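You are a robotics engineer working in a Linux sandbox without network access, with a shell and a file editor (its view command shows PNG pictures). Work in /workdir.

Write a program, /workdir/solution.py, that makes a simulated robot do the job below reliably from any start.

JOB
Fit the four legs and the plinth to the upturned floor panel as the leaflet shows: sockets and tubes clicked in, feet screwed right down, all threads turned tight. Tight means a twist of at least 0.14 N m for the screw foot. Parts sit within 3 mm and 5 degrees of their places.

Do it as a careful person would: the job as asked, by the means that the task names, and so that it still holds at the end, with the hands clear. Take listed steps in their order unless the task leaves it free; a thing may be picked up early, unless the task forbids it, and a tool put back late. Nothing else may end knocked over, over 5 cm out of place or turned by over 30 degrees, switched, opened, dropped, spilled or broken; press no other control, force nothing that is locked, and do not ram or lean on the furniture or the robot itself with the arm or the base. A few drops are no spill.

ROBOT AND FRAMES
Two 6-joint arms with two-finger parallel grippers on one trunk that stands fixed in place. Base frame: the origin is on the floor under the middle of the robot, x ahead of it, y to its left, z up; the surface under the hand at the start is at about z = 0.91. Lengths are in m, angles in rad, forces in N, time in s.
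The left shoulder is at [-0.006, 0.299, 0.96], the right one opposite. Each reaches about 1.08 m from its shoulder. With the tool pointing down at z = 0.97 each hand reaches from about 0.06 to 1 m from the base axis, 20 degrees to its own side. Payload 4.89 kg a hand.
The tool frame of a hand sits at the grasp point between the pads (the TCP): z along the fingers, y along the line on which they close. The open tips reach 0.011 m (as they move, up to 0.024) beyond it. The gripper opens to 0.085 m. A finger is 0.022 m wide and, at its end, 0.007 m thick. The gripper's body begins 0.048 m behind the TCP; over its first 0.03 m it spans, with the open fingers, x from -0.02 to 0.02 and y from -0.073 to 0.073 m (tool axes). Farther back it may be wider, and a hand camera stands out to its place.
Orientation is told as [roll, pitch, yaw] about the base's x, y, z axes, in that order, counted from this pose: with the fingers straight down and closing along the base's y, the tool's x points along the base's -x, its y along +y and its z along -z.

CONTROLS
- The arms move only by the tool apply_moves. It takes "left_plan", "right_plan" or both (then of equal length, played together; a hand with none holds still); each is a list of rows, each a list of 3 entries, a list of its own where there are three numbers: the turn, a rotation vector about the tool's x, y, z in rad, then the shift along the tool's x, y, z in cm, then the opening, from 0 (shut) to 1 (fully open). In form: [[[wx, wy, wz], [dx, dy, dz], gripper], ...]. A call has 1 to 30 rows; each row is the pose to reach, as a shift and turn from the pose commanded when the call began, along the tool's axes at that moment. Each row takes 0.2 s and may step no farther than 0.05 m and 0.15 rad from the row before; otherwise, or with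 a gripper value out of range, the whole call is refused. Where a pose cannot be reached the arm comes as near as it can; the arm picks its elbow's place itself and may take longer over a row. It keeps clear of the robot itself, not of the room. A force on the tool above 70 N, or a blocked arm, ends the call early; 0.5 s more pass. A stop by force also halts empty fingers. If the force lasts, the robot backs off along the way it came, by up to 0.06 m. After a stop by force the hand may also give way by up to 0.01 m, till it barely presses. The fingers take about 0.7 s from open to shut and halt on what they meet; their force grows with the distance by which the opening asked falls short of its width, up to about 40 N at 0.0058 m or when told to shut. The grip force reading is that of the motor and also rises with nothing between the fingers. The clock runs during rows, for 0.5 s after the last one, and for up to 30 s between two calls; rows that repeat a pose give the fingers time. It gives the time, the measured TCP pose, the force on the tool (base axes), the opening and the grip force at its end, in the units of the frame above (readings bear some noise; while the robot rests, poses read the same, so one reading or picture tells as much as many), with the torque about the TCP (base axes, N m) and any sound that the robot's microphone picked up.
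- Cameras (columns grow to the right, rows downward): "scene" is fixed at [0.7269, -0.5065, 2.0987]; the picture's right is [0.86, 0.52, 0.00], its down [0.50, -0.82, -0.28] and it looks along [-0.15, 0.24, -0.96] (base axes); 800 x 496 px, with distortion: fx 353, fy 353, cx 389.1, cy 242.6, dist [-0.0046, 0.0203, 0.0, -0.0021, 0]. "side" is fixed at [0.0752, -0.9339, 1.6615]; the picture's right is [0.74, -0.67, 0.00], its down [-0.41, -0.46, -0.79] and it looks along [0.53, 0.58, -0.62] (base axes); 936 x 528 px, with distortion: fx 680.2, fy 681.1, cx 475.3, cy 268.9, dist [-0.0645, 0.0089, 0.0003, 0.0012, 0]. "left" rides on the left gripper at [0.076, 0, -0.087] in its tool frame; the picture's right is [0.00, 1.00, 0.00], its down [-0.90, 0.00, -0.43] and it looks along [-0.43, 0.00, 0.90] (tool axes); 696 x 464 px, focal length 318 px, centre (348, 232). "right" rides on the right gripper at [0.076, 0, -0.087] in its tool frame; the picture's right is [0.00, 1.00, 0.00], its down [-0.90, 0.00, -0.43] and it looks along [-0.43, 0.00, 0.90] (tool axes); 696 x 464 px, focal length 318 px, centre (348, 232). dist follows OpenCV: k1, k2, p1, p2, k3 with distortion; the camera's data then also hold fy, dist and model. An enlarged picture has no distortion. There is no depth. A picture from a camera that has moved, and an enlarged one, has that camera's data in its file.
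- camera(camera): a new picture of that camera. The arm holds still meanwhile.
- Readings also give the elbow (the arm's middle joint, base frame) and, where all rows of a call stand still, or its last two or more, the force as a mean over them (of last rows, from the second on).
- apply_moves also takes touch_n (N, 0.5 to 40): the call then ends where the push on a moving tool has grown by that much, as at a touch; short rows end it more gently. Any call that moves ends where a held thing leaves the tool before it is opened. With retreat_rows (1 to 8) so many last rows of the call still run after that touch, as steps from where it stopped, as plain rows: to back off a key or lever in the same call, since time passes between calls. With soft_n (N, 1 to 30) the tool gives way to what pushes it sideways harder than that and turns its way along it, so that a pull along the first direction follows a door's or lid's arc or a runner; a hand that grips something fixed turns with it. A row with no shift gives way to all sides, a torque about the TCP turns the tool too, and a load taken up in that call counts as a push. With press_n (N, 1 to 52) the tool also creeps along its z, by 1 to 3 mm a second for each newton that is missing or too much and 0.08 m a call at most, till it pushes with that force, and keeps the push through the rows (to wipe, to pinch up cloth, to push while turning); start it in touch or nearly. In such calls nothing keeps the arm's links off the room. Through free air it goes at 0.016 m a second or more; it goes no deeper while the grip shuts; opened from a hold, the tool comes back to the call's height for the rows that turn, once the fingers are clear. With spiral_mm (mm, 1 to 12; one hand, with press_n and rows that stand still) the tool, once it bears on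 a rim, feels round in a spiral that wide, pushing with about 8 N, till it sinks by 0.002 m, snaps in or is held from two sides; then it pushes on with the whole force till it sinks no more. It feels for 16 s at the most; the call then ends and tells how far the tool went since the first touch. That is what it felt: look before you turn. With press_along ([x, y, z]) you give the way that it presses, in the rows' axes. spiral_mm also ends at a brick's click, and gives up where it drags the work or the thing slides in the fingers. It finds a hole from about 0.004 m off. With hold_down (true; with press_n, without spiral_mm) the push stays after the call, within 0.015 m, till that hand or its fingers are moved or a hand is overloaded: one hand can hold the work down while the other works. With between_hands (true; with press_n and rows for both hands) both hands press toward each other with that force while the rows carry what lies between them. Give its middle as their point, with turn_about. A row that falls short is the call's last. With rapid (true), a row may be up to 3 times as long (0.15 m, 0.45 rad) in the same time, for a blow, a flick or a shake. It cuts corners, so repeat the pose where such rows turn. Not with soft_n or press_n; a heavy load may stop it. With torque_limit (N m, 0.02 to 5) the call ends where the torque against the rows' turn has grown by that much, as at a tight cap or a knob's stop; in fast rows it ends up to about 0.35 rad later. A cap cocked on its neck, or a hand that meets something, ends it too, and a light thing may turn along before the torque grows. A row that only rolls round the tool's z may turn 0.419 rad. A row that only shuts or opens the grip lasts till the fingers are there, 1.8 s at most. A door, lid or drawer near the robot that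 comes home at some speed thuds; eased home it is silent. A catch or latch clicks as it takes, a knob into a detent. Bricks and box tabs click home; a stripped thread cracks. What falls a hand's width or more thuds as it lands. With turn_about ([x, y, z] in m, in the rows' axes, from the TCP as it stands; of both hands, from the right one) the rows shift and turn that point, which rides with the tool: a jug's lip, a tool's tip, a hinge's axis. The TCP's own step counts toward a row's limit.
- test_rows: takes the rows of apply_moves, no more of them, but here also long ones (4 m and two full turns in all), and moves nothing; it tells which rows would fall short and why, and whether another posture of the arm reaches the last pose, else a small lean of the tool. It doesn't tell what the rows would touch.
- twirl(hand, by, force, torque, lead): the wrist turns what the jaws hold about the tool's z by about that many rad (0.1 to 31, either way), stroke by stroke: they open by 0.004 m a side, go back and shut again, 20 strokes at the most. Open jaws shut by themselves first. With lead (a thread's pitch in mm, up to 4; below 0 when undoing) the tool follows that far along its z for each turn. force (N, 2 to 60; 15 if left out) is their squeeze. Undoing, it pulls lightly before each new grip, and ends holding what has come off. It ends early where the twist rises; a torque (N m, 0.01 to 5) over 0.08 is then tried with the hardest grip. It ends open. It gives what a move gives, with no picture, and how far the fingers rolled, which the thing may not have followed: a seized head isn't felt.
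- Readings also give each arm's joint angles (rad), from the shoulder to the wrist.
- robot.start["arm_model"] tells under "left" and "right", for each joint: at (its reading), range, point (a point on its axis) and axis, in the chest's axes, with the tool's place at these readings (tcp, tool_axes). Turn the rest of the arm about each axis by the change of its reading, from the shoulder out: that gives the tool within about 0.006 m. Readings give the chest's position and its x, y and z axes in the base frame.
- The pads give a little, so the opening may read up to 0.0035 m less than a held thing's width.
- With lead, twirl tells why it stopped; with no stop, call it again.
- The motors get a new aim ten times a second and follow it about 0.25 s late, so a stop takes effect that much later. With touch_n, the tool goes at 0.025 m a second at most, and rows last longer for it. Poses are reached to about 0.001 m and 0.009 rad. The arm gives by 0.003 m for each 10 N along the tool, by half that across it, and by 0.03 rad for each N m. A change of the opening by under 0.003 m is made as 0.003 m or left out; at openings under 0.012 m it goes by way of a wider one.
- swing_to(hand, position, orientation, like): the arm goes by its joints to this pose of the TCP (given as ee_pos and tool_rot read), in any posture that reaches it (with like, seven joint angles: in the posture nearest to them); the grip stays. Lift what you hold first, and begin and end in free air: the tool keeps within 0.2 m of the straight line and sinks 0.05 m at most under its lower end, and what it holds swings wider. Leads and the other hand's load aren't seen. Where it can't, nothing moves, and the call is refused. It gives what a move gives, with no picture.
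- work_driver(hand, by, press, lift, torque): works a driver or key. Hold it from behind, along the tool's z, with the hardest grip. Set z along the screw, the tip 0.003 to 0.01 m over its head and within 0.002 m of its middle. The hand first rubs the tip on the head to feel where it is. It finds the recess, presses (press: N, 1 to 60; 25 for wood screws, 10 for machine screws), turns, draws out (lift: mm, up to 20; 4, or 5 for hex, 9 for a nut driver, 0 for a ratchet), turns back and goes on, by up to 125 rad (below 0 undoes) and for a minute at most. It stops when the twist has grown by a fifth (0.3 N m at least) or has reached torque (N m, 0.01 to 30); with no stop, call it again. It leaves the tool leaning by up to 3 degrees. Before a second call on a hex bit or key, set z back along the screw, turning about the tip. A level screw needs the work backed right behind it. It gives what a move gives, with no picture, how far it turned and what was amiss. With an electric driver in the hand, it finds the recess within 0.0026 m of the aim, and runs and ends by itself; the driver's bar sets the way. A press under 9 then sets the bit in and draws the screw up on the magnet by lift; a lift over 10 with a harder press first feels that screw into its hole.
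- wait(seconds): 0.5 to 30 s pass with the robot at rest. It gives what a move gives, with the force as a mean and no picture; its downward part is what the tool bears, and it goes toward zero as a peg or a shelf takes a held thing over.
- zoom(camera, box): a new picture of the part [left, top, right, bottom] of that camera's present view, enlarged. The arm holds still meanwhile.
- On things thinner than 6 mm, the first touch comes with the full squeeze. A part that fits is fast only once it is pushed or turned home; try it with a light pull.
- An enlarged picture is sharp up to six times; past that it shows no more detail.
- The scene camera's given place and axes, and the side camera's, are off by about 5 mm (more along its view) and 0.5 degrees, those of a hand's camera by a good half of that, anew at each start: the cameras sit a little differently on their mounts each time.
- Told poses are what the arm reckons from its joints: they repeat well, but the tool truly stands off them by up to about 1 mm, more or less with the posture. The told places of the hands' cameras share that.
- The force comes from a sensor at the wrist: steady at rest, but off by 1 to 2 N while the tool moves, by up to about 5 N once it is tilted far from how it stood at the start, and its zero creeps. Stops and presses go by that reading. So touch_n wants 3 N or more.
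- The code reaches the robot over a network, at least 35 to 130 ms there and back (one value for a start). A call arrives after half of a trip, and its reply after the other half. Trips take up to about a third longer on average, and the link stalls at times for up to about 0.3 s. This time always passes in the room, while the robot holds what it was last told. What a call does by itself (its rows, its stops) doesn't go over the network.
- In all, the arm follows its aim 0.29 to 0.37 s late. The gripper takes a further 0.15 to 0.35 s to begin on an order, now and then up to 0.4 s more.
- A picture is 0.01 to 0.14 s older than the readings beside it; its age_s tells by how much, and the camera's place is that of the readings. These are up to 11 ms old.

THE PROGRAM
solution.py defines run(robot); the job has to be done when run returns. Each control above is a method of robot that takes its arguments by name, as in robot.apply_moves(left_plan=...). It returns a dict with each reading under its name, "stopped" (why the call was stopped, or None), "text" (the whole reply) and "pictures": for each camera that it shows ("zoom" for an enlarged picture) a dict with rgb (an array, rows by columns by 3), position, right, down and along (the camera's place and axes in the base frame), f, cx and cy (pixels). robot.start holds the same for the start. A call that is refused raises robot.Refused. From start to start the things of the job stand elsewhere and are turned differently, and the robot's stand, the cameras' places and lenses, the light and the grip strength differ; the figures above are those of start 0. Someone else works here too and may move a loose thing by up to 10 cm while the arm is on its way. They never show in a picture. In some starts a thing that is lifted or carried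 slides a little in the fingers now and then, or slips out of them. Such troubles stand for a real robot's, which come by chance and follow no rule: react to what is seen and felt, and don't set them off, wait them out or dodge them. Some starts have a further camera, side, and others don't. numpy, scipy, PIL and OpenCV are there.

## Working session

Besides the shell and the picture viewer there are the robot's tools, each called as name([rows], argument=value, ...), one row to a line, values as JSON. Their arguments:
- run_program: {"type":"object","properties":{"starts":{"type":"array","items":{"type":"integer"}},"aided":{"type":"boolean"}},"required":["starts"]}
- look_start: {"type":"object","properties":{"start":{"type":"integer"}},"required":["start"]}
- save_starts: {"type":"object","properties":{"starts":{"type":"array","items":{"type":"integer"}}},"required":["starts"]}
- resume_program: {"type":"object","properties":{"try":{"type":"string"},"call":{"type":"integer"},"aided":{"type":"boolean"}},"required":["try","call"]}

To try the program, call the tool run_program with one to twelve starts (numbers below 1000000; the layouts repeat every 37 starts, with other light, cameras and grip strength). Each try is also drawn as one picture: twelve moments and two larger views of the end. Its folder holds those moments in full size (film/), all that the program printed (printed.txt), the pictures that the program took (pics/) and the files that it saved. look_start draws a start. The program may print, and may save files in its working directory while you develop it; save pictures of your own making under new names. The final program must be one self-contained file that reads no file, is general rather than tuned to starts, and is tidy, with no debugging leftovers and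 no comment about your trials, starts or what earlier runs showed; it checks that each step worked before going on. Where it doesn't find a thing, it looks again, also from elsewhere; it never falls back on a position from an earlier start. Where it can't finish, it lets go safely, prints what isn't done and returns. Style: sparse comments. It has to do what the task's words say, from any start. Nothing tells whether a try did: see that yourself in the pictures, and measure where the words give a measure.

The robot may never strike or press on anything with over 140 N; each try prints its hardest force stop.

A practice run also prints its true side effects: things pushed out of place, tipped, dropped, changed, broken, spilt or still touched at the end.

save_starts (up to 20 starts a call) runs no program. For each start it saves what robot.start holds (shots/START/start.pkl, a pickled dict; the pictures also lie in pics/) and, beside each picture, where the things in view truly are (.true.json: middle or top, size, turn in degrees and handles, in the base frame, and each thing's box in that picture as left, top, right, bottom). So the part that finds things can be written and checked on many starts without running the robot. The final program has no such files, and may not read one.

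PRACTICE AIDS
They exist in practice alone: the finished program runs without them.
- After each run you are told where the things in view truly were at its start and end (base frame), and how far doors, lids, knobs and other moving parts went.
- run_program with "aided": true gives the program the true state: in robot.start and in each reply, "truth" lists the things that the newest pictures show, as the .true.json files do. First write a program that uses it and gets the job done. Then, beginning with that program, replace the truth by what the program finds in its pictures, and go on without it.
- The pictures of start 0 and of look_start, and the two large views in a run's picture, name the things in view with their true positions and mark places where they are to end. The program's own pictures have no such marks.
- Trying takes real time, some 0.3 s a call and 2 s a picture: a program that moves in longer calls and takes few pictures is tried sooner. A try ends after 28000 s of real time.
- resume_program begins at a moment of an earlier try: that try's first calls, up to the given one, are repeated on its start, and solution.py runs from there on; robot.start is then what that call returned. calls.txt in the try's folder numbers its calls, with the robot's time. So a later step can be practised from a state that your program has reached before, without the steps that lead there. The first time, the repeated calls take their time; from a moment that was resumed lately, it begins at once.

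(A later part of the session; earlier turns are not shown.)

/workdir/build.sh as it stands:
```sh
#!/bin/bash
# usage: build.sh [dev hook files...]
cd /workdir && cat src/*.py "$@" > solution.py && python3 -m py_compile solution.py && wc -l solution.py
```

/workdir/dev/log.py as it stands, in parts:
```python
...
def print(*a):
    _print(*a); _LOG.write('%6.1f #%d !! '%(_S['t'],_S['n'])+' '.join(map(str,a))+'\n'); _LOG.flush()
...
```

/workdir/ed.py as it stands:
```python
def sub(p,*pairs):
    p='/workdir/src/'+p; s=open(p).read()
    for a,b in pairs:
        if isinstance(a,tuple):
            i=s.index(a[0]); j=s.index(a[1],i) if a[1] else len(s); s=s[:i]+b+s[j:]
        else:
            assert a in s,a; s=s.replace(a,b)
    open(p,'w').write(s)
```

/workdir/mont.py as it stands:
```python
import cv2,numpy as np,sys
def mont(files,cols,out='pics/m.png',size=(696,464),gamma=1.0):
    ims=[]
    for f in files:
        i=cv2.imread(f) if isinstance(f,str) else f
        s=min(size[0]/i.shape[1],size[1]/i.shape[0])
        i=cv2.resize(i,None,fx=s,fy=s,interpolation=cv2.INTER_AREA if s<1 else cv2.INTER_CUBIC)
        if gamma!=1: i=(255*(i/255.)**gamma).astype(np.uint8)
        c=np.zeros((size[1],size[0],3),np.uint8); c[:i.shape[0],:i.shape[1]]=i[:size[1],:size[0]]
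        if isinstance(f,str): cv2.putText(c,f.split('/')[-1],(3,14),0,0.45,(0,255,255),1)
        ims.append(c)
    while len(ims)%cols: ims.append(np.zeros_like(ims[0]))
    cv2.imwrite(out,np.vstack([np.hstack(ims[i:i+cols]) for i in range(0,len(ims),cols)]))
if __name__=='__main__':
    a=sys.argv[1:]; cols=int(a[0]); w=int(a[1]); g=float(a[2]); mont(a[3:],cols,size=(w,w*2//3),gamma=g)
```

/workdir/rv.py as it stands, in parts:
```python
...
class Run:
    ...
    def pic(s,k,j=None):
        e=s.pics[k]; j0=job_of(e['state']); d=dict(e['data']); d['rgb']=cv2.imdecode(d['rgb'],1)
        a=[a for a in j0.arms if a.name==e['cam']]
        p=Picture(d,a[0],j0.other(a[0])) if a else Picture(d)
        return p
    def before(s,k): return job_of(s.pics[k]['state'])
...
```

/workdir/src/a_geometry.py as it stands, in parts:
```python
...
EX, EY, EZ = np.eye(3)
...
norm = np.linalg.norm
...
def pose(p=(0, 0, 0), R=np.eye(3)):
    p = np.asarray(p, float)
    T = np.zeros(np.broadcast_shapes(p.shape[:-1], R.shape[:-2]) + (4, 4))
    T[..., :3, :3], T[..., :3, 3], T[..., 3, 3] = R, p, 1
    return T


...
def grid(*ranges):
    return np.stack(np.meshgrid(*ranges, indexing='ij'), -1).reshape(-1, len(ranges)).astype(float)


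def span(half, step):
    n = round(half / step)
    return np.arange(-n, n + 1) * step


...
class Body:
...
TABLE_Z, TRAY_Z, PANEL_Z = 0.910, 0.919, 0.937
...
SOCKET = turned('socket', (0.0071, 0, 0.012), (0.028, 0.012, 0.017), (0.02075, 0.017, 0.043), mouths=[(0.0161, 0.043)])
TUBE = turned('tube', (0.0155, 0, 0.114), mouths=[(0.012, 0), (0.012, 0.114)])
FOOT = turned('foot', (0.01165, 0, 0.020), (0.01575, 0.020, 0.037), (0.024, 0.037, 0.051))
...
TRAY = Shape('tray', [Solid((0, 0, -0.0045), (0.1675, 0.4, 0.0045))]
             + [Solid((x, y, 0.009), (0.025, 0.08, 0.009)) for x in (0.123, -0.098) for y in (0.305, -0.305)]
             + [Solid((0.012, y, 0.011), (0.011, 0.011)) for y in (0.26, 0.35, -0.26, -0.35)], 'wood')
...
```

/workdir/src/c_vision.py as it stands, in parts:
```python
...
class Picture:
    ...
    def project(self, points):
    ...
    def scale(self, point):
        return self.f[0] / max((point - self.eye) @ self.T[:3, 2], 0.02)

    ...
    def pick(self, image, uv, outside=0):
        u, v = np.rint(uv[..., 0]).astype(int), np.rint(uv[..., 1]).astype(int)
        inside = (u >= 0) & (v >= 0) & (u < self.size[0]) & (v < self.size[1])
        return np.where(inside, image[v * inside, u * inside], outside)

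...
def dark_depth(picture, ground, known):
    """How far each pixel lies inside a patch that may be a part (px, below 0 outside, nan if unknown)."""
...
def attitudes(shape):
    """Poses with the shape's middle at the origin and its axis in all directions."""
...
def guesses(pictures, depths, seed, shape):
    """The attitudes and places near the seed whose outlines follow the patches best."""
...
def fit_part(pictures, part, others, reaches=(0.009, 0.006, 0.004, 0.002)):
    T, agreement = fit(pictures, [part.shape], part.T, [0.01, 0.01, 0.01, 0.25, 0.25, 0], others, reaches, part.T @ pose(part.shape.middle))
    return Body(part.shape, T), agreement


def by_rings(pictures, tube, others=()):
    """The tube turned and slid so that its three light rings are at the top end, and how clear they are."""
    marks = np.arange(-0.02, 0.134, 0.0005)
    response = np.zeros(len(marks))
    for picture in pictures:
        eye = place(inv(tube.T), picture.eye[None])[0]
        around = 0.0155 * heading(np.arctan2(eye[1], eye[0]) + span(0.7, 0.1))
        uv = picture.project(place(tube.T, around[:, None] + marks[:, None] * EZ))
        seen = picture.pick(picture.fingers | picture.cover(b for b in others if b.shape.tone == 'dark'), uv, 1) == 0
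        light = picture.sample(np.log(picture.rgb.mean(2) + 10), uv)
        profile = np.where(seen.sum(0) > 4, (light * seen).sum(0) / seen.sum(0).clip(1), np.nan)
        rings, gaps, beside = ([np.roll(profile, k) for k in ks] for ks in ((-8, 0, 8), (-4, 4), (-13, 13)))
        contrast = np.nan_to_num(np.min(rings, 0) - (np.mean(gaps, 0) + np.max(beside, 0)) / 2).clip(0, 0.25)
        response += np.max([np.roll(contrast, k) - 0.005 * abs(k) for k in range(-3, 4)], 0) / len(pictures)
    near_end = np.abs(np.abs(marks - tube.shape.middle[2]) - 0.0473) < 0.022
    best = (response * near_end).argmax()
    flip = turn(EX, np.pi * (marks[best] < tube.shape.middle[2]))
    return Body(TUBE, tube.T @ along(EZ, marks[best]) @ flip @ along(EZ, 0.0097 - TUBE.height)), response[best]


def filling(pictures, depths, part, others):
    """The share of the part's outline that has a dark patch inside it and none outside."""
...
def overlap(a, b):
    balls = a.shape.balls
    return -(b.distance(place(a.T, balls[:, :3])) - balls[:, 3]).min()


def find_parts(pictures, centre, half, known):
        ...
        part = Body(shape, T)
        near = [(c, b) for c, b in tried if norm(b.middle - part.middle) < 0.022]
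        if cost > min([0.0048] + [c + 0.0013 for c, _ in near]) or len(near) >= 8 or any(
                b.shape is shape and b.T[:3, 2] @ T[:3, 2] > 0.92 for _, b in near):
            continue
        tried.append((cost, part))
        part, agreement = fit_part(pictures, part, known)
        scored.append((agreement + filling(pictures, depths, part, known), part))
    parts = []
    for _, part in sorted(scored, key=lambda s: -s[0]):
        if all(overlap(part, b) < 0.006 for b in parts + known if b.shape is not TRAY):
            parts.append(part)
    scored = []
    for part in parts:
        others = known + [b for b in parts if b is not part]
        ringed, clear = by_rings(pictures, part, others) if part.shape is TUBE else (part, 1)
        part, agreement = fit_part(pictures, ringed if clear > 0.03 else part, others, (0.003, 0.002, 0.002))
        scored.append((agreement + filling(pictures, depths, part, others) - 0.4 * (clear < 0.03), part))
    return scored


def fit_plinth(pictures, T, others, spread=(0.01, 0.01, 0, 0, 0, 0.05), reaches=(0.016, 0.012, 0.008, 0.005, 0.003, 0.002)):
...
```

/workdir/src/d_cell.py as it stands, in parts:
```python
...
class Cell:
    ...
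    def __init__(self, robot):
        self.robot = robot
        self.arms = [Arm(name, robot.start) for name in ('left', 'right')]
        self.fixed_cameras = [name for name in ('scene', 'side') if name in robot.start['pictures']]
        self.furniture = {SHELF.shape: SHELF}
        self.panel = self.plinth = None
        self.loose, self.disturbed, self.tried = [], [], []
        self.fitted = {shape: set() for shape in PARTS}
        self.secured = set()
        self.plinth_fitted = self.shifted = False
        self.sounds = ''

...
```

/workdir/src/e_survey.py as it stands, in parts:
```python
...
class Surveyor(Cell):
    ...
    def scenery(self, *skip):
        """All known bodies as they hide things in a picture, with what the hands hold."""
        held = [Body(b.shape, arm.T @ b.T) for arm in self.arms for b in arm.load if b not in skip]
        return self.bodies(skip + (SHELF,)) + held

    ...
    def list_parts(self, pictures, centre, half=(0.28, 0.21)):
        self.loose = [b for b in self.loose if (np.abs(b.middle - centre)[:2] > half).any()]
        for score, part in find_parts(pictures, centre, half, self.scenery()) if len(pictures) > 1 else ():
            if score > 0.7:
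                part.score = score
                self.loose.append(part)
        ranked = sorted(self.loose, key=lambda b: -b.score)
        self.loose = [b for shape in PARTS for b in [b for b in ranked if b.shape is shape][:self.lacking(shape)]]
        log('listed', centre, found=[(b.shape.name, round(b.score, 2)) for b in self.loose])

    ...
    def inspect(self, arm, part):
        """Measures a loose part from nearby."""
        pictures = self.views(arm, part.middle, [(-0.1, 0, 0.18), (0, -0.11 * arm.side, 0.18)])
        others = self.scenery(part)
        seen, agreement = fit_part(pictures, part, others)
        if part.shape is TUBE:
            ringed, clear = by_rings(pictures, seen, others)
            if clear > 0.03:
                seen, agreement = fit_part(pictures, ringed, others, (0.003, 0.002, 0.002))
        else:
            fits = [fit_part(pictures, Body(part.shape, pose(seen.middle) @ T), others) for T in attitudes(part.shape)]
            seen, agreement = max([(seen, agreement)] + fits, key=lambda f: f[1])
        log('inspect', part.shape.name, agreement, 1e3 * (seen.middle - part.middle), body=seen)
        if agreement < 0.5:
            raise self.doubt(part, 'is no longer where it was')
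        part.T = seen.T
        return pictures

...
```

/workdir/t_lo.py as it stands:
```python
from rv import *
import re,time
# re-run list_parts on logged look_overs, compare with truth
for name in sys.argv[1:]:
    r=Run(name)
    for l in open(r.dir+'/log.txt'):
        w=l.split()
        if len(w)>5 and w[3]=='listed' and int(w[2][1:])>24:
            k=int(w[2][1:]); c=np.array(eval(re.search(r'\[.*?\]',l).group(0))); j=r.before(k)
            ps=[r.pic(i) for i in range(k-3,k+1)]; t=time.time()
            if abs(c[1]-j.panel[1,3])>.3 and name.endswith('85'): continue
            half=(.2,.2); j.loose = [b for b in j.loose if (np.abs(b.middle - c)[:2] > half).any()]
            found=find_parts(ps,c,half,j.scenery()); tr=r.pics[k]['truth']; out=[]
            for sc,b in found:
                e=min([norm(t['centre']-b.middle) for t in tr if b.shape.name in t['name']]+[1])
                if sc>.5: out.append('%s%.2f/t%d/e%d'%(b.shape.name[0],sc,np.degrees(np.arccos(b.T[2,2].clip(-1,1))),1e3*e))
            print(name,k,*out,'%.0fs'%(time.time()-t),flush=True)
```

View /workdir/pics/m.png

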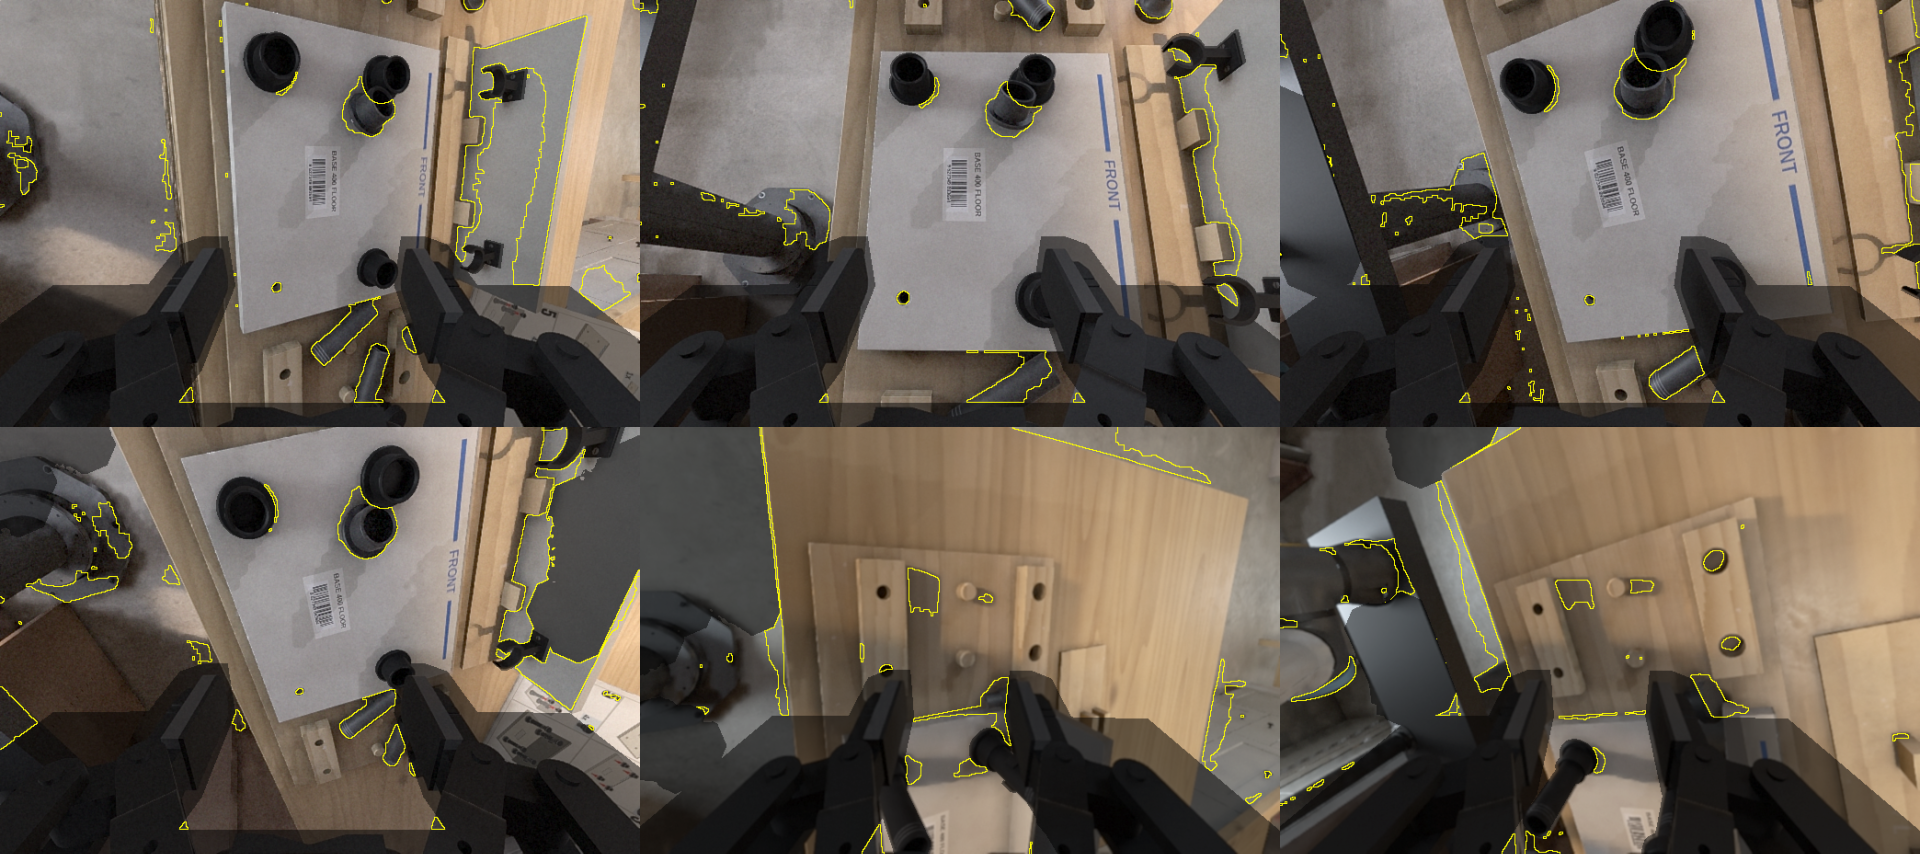

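```bash
cd /workdir && cat > t_x.py <<'E'
from rv import *
import off,time
r=Run('030_start85')
for k in (46,96,116):
  j=r.before(k); j.loose=[b for b in j.loose if b.shape is not SOCKET]; ps=[r.pic(i) for i in range(k-3,k+1)]; known=j.scenery()
  tr=[np.array(t['centre']) for t in r.pics[k]['truth'] if 'socket' in t['name'] and t['centre'][2]>.952][0]
  c=j.panel[:3,3]; ground = c * [1, 1, 0] + grid(span(.2, 0.004), span(.2, 0.004), [TRAY_Z])
  depths = [dark_depth(p, ground[::7], known) for p in ps]
  points = ground[:, None] + np.array([0.006, 0.018, 0.03, 0.045])[:, None] * EZ
  inside = np.array([p.pick(d, p.project(points), np.nan) / p.scale(c) for p, d in zip(ps, depths)])
  thick = np.where((~np.isnan(inside)).sum(0) >= 2, np.nan_to_num(inside, nan=1).min(0), 0)
  near=norm(points-tr,axis=-1)<.04; seed=points[near][thick[near].argmax()]
  print(k,tr,'seed',(1e3*(seed-tr)).round(),thick[near].max().round(4))
  for shape in (SOCKET,FOOT):
    g=sorted(guesses(ps,depths,seed,shape),key=lambda g:g[0])
    for cost,_,T in g[:6]:
        b,a=fit_part(ps,Body(shape,T),known)
        print('  ',shape.name,'%.4f t%d -> a%.2f f%.2f t%d e%.0f ov%.3f'%(cost,np.degrees(np.arccos(T[2,2].clip(-1,1))),a,filling(ps,depths,b,known),np.degrees(np.arccos(b.T[2,2])),1e3*norm(b.middle-tr),max(overlap(b,o) for o in known if o.shape is not TRAY)))
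    t=time.time(); fits=sorted([fit_part(ps,Body(shape,pose(b.middle)@T),known) for T in attitudes(shape)],key=lambda f:-f[1]); b,a=fits[0]
    print('  multi a%.2f f%.2f t%d e%.0f %.1fs'%(a,filling(ps,depths,b,known),np.degrees(np.arccos(b.T[2,2])),1e3*norm(b.middle-tr),time.time()-t))
E
python3 t_x.py
```

```text
46 [0.808 0.034 0.959] seed [ -5.  -6. -10.] 0.0213
   socket 0.0021 t110 -> a0.50 f0.30 t119 e2 ov0.002
   socket 0.0021 t46 -> a0.44 f0.56 t43 e6 ov0.002
   socket 0.0021 t70 -> a0.44 f0.33 t74 e4 ov-0.001
   socket 0.0021 t110 -> a0.46 f0.50 t115 e6 ov0.000
   socket 0.0021 t90 -> a0.45 f0.38 t89 e4 ov0.002
   socket 0.0022 t70 -> a0.42 f0.38 t74 e1 ov-0.004
  multi a0.85 f0.57 t24 e1 2.4s
   foot 0.0017 t46 -> a0.55 f0.50 t39 e9 ov0.007
   foot 0.0017 t90 -> a0.47 f0.45 t88 e7 ov0.009
   foot 0.0018 t90 -> a0.45 f0.45 t87 e11 ov0.012
   foot 0.0018 t110 -> a0.43 f0.40 t116 e14 ov0.013
   foot 0.0020 t110 -> a0.45 f0.38 t95 e14 ov0.016
   foot 0.0020 t90 -> a0.45 f0.36 t87 e11 ov0.012
  multi a0.59 f0.49 t37 e9 1.8s
96 [0.808 0.034 0.959] seed [ -5.  -6. -10.] 0.0187
   socket 0.0019 t110 -> a0.53 f0.27 t119 e7 ov0.005
   socket 0.0019 t46 -> a0.41 f0.44 t45 e4 ov-0.000
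   socket 0.0019 t90 -> a0.45 f0.35 t99 e3 ov-0.002
   socket 0.0020 t110 -> a0.52 f0.29 t117 e3 ov-0.000
   socket 0.0020 t70 -> a0.47 f0.30 t64 e4 ov-0.001
   socket 0.0020 t110 -> a0.49 f0.35 t120 e2 ov0.003
  multi a0.83 f0.52 t24 e2 2.5s
   foot 0.0017 t70 -> a0.46 f0.24 t78 e13 ov0.010
   foot 0.0018 t90 -> a0.49 f0.42 t81 e7 ov0.005
   foot 0.0018 t90 -> a0.48 f0.44 t85 e12 ov0.011
   foot 0.0019 t110 -> a0.45 f0.34 t115 e19 ov0.016
   foot 0.0019 t90 -> a0.46 f0.32 t85 e13 ov0.012
   foot 0.0019 t70 -> a0.37 f0.28 t78 e7 ov0.004
  multi a0.61 f0.42 t33 e8 1.9s
116 [0.808 0.034 0.959] seed [ -5.   2. -22.] 0.0187
   socket 0.0019 t90 -> a0.44 f0.42 t89 e6 ov-0.000
   socket 0.0020 t25 -> a0.40 f0.52 t32 e7 ov0.003
   socket 0.0020 t145 -> a0.65 f0.47 t159 e14 ov0.016
   socket 0.0021 t90 -> a0.45 f0.32 t97 e2 ov-0.002
   socket 0.0022 t46 -> a0.46 f0.38 t45 e3 ov-0.001
   socket 0.0022 t110 -> a0.51 f0.22 t118 e13 ov0.011
  multi a0.84 f0.51 t24 e2 2.5s
   foot 0.0019 t70 -> a0.41 f0.25 t79 e12 ov0.010
   foot 0.0019 t70 -> a0.43 f0.28 t62 e6 ov0.003
   foot 0.0020 t46 -> a0.43 f0.32 t40 e8 ov0.007
   foot 0.0020 t70 -> a0.41 f0.25 t75 e7 ov0.003
   foot 0.0020 t90 -> a0.40 f0.30 t98 e7 ov0.011
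   foot 0.0020 t110 -> a0.52 f0.48 t109 e18 ov0.015
  multi a0.60 f0.17 t13 e17 1.8s
```

```bash
cd /workdir && python3 - <<'E'
from ed import sub
sub('c_vision.py',
("def by_rings(","""def refit_part(pictures, part, shapes, others):
    \"\"\"The best fit at the part's place, tried for each of the shapes from all attitudes.\"\"\"
    starts = [part] + [Body(shape, pose(part.middle) @ T) for shape in shapes for T in attitudes(shape)]
    return max((fit_part(pictures, start, others) for start in starts), key=lambda f: f[1])


def by_rings("""),
(("    parts = []\n    for _, part in sorted(scored","    return scored"),
"""    parts = []
    for score, part in sorted(scored, key=lambda s: -s[0]):
        if part.shape is not TUBE and 0.6 < score < 1.4 and all(norm(part.middle - b.middle) > 0.03 for b in parts):
            part = refit_part(pictures, part, (SOCKET, FOOT), known + parts)[0]
        if all(overlap(part, b) < 0.006 for b in parts + known if b.shape is not TRAY):
            parts.append(part)
    scored = []
    for part in parts:
        others = known + [b for b in parts if b is not part]
        ringed, clear = by_rings(pictures, part, others) if part.shape is TUBE else (part, 1)
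        part, agreement = fit_part(pictures, ringed if clear > 0.03 else part, others, (0.003, 0.002, 0.002))
        scored.append((agreement + filling(pictures, depths, part, others) - 0.4 * (clear < 0.03), part))
"""))
sub('e_survey.py',
("""            fits = [fit_part(pictures, Body(part.shape, pose(seen.middle) @ T), others) for T in attitudes(part.shape)]
            seen, agreement = max([(seen, agreement)] + fits, key=lambda f: f[1])
""","""            seen, agreement = refit_part(pictures, seen, [part.shape], others)
"""),
("            if score > 0.7:\n","            if score > (1.2 if any(norm(part.middle - spot) < 0.03 for spot in self.vacant) else 0.7):\n"),
("        if agreement < 0.5:\n            raise self.doubt","        if agreement < 0.5:\n            self.vacant.append(part.middle)\n            raise self.doubt"))
sub('d_cell.py',("self.loose, self.disturbed, self.tried = [], [], []","self.loose, self.disturbed, self.vacant, self.tried = [], [], [], []"))
E
./build.sh dev/log.py; python3 t_lo.py 030_start85 023_start46 022_start48 022_start65 > /tmp/a1 & python3 t_lo.py 020_start0 022_start60 023_start43 030_start66 > /tmp/b1; wait; cat /tmp/a1 /tmp/b1 | cut -c1-150; cat det.sh
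```

```text
2139 solution.py
030_start85 46 s1.42/t24/e1 6s
030_start85 58 s1.35/t24/e1 6s
030_start85 66 t0.75/t90/e1 s1.48/t23/e1 35s
030_start85 75 s1.48/t24/e1 t1.16/t90/e2 31s
030_start85 84 s1.47/t24/e1 t1.20/t88/e1 37s
030_start85 96 s1.35/t24/e2 7s
030_start85 104 s1.39/t24/e1 6s
030_start85 116 s1.35/t24/e1 6s
030_start85 125 s1.81/t0/e1 t1.58/t90/e2 26s
030_start85 213 7s
030_start85 221 f1.59/t71/e1 6s
023_start46 45 11s
023_start46 49 f1.53/t5/e1 t1.49/t92/e3 f1.44/t14/e4 t1.41/t89/e0 t0.59/t90/e252 26s
023_start46 53 f1.65/t3/e3 t1.66/t77/e3 t1.55/t0/e2 f1.32/t7/e4 18s
023_start46 57 s1.33/t25/e1 6s
023_start46 81 t1.52/t91/e2 f1.58/t5/e2 t0.71/t95/e6 23s
023_start46 144 t0.65/t88/e473 s0.51/t135/e229 11s
023_start46 148 7s
023_start46 152 f0.88/t65/e6 f0.51/t92/e195 38s
022_start48 46 t1.61/t90/e1 s0.74/t135/e18 30s
022_start48 54 s1.68/t25/e1 1s
022_start48 128 f1.53/t71/e1 3s
022_start48 148 f1.54/t71/e1 4s
022_start65 50 t1.79/t88/e2 f1.72/t1/e1 t1.60/t90/e3 41s
022_start65 59 t1.75/t88/e2 t1.75/t87/e2 f1.56/t80/e2 f1.53/t71/e1 32s
022_start65 166 f1.58/t69/e1 2s
020_start0 56 f1.51/t1/e2 t1.57/t87/e2 t1.57/t90/e1 f1.14/t1/e2 46s
020_start0 70 f1.54/t2/e1 t1.56/t87/e2 t1.54/t90/e1 f1.22/t5/e2 51s
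020_start0 79 t1.60/t90/e1 f1.52/t1/e1 t1.53/t86/e2 f1.13/t1/e1 53s
020_start0 88 f1.55/t3/e2 t1.60/t90/e1 t1.58/t87/e1 f1.22/t0/e2 47s
022_start60 60 t1.61/t89/e1 t1.45/t90/e1 f1.29/t69/e1 f1.02/t171/e3 42s
022_start60 69 t1.57/t89/e0 t1.40/t89/e1 f1.33/t65/e1 f0.97/t171/e5 f0.51/t28/e35 47s
022_start60 83 t1.70/t90/e0 f1.35/t66/e2 26s
023_start43 61 f1.78/t3/e1 f1.59/t70/e1 t0.99/t104/e1 7s
023_start43 113 0s
023_start43 113 f1.83/t2/e0 f1.38/t2/e0 15s
030_start66 61 f1.76/t71/e1 f1.58/t0/e1 7s
030_start66 65 f1.73/t7/e2 f1.69/t2/e1 t1.59/t90/e2 40s
python3 t_det.py 0 1 2 3 4 5 6 7 > /tmp/a.txt & python3 t_det.py 8 9 10 11 17 23 25 29 > /tmp/b.txt; wait; cat /tmp/a.txt /tmp/b.txt | sed 's/np.float64//g; s/leg //g; s/screw //g'
```

```bash
cd /workdir && python3 - <<'E'
from ed import sub
sub('c_vision.py',
("""        if part.shape is not TUBE and 0.6 < score < 1.4 and all(norm(part.middle - b.middle) > 0.03 for b in parts):
            part = refit_part(pictures, part, (SOCKET, FOOT), known + parts)[0]
""","""        if part.shape is not TUBE and 0.6 < score < 1.3 and all(overlap(part, b) < 0.006 for b in parts + doubtful):
            doubtful.append(part)
            part = refit_part(pictures, part, (SOCKET, FOOT), known + parts)[0]
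"""),("    parts = []\n    for score, part","    parts, doubtful = [], []\n    for score, part"))
E
./build.sh dev/log.py; python3 t_lo.py 030_start85 022_start48 022_start65 > /tmp/a1 & python3 t_lo.py 020_start0 022_start60 023_start46 > /tmp/b1; wait; cat /tmp/a1 /tmp/b1 | cut -c1-150 | awk '{printf "%s | ", $0} NR%2==0 {print ""}'; echo; ./det.sh | cut -c1-200
```

```text
2140 solution.py
030_start85 46 s1.42/t24/e1 5s | 030_start85 58 s1.35/t24/e1 5s | 
030_start85 66 t0.75/t90/e1 s1.48/t23/e1 7s | 030_start85 75 s1.48/t24/e1 t1.16/t90/e2 7s | 
030_start85 84 t1.20/t88/e1 s1.48/t24/e1 7s | 030_start85 96 s1.35/t24/e2 5s | 
030_start85 104 s1.39/t24/e1 5s | 030_start85 116 s1.35/t24/e1 5s | 
030_start85 125 s1.81/t0/e1 t1.58/t90/e2 3s | 030_start85 213 7s | 
030_start85 221 f1.59/t71/e1 6s | 022_start48 46 t1.61/t90/e1 f0.70/t46/e327 8s | 
022_start48 54 s1.68/t25/e1 1s | 022_start48 128 f1.53/t71/e1 2s | 
022_start48 148 f1.54/t71/e1 4s | 022_start65 50 t1.79/t88/e2 f1.72/t1/e1 t1.60/t90/e3 5s | 
022_start65 59 t1.75/t88/e2 t1.75/t87/e2 f1.56/t80/e2 f1.53/t71/e1 6s | 022_start65 166 f1.58/t69/e1 2s | 
020_start0 56 f1.51/t1/e2 t1.57/t87/e2 t1.57/t90/e1 f1.14/t1/e2 12s | 020_start0 70 f1.54/t2/e1 t1.56/t87/e2 t1.54/t90/e1 f1.22/t5/e2 11s | 
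020_start0 79 t1.60/t90/e1 f1.52/t1/e1 t1.53/t86/e2 f1.13/t1/e1 12s | 020_start0 88 f1.55/t3/e2 t1.60/t90/e1 t1.58/t87/e1 f1.22/t0/e2 12s | 
022_start60 60 t1.61/t89/e1 t1.45/t90/e1 f1.29/t69/e1 f1.02/t171/e3 15s | 022_start60 69 t1.57/t89/e0 t1.40/t89/e1 f1.33/t65/e1 f0.97/t171/e5 f0.51/t28/e35 18s | 
022_start60 83 t1.70/t90/e0 f1.34/t66/e2 2s | 023_start46 45 6s | 
023_start46 49 f1.53/t5/e1 t1.49/t92/e3 f1.49/t1/e1 t1.41/t89/e0 t0.59/t90/e252 8s | 023_start46 53 f1.65/t3/e3 t1.66/t77/e3 t1.55/t0/e2 f1.40/t13/e7 4s | 
023_start46 57 s1.33/t25/e1 2s | 023_start46 81 t1.52/t91/e2 f1.59/t5/e2 t0.70/t94/e6 6s | 
023_start46 144 t0.65/t88/e473 s0.51/t135/e229 10s | 023_start46 148 6s | 
023_start46 152 f0.88/t65/e6 f0.51/t92/e195 29s | bash: ./det.sh: Permission denied
```

```bash
cd /workdir && cat t_det.py | head -30; bash det.sh | cut -c1-200
```

```text
from off import *
import sys
NAME={'leg socket':SOCKET,'leg tube':TUBE,'screw foot':FOOT}
files=sorted(glob.glob('runs/01[5-8]_*/data.pkl'),key=lambda f:int(f.split('start')[1].split('/')[0]))
if len(sys.argv)>1: files=[f for f in files if f.split('start')[1].split('/')[0] in sys.argv[1:]]
ims=[]
for f in files:
    d=load(f); s=f.split('start')[1].split('/')[0]; t0=time.time(); res=[]
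    tray=Body(TRAY,find_tray([p for p in d['pics'] if p.tag.startswith('side')],d['panel']))
    pl=[t for t in d['truth'] if t['name']=='plinth board'][0]; PT=pose(pl['centre'][:2]+[pl['centre'][2]-.0725])@turn(EZ,rad(pl['yaw']+90))@along(EX,-.0285)
    for tag,sg in (('side_left',1),('side_right',-1)):
        pics=[p for p in d['pics'] if p.tag==tag]
        r=find_parts(pics,d['panel'][:3,3]+[0,.38*sg,0],(.28,.21),[Body(PANEL,d['panel']),tray,Body(LEAFLET,d['leaflet'])]+[Body(x,PT) for x in PLINTH])
        res+=r
        for p in pics[:4]:
            im=None
            for sc,b in r: im=draw(p,[b],col={SOCKET:(0,255,0),TUBE:(255,255,0),FOOT:(0,255,255)}[b.shape],im=im)
            ims.append(im[:330,80:620])
    out=[]; used=set(); errs=[]; scs=[]
    for t in d['truth']:
        if t['name'] not in NAME: continue
        i=int(np.argmin([norm(b.middle-t['centre']) for _,b in res])); sc,b=res[i]; e=norm(b.middle-t['centre'])*1e3
        tilt=np.degrees(np.arccos(b.T[2,2])); et=min(abs(tilt-t['tilt']),abs(180-tilt-t['tilt']) if b.shape is TUBE else 999)
        if e<20: used.add(i)
        if b.shape is not NAME[t['name']] or e>4 or et>6: out.append(f"{t['name']}{t['centre']} tilt{t['tilt']} -> {b.shape.name} e{e:.1f} tilt{tilt:.0f} sc{sc:.2f}")
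        else: errs.append((e,et)); scs.append(sc)
    print(s,f'{time.time()-t0:.0f}s','err',np.max(errs,0).round(1),'minscore %.2f'%min(scs),'extra',[(b.shape.name,b.middle.round(2).tolist(),round(sc,2)) for i,(sc,b) in enumerate(res) if i not in used and sc>0.8],*out,flush=True)
if len(files)<=2: mont(ims,4,size=(500,306))
0 20s err [2.6 2.3] minscore 1.46 extra []
1 20s err [2.1 2.3] minscore 1.47 extra []
2 22s err [3.6 5. ] minscore 1.46 extra []
3 18s err [3.2 4.3] minscore 1.35 extra []
4 13s err [3.6 5.1] minscore 1.50 extra [] foot[0.705, -0.309, 0.945] tilt0 -> foot e2.8 tilt7 sc1.62
5 28s err [1.6 2. ] minscore 1.49 extra [] foot[0.632, 0.097, 0.944] tilt0 -> foot e2.6 tilt7 sc1.70 foot[0.766, -0.408, 0.945] tilt0 -> foot e2.5 tilt6 sc1.68
6 21s err [1.8 4.2] minscore 1.62 extra []
7 12s err [2.7 2.8] minscore 1.38 extra [] foot[0.711, 0.16, 0.945] tilt0 -> foot e3.8 tilt9 sc1.62
8 17s err [2.5 2.1] minscore 0.95 extra []
9 24s err [2.6 3.4] minscore 1.49 extra []
10 16s err [2.9 2.8] minscore 1.37 extra []
11 23s err [2.4 1.8] minscore 1.55 extra [] foot[0.916, -0.313, 0.945] tilt0 -> foot e1.2 tilt6 sc1.71
17 10s err [1.9 2.4] minscore 1.51 extra []
23 23s err [3.1 2.9] minscore 1.43 extra []
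25 15s err [1.9 5.1] minscore 1.48 extra []
29 18s err [2.8 3.8] minscore 1.51 extra []
```

```bash
cd /workdir && ls && wc -l src/*.py && cat build.sh
```

```text
__pycache__
bak
build.sh
det.sh
dev
dump.py
ed.py
lg.sh
mk_pl.py
mont.py
near.py
off.py
pics
pl
res.sh
runs
rv.py
shots
solution.py
src
start0
t_det.py
t_far.py
t_ins.py
t_lab.py
t_lo.py
t_meet.py
t_pan.py
t_park.py
t_pix.py
t_pl.py
t_pl2.py
t_pl3.py
t_pl4.py
t_plan.py
t_plan2.py
t_plan3.py
t_pls.py
t_ring.py
t_tight.py
t_tight2.py
t_tight3.py
t_tight4.py
t_tmp.py
t_tone.py
t_tr.py
t_v.py
t_when.py
t_x.py
   180 src/a_geometry.py
   157 src/b_arms.py
   452 src/c_vision.py
   229 src/d_cell.py
   153 src/e_survey.py
   334 src/f_parts.py
   145 src/g_feet.py
   348 src/h_plinth.py
    71 src/z_job.py
  2069 total
#!/bin/bash
# usage: build.sh [dev hook files...]
cd /workdir && cat src/*.py "$@" > solution.py && python3 -m py_compile solution.py && wc -l solution.py
```

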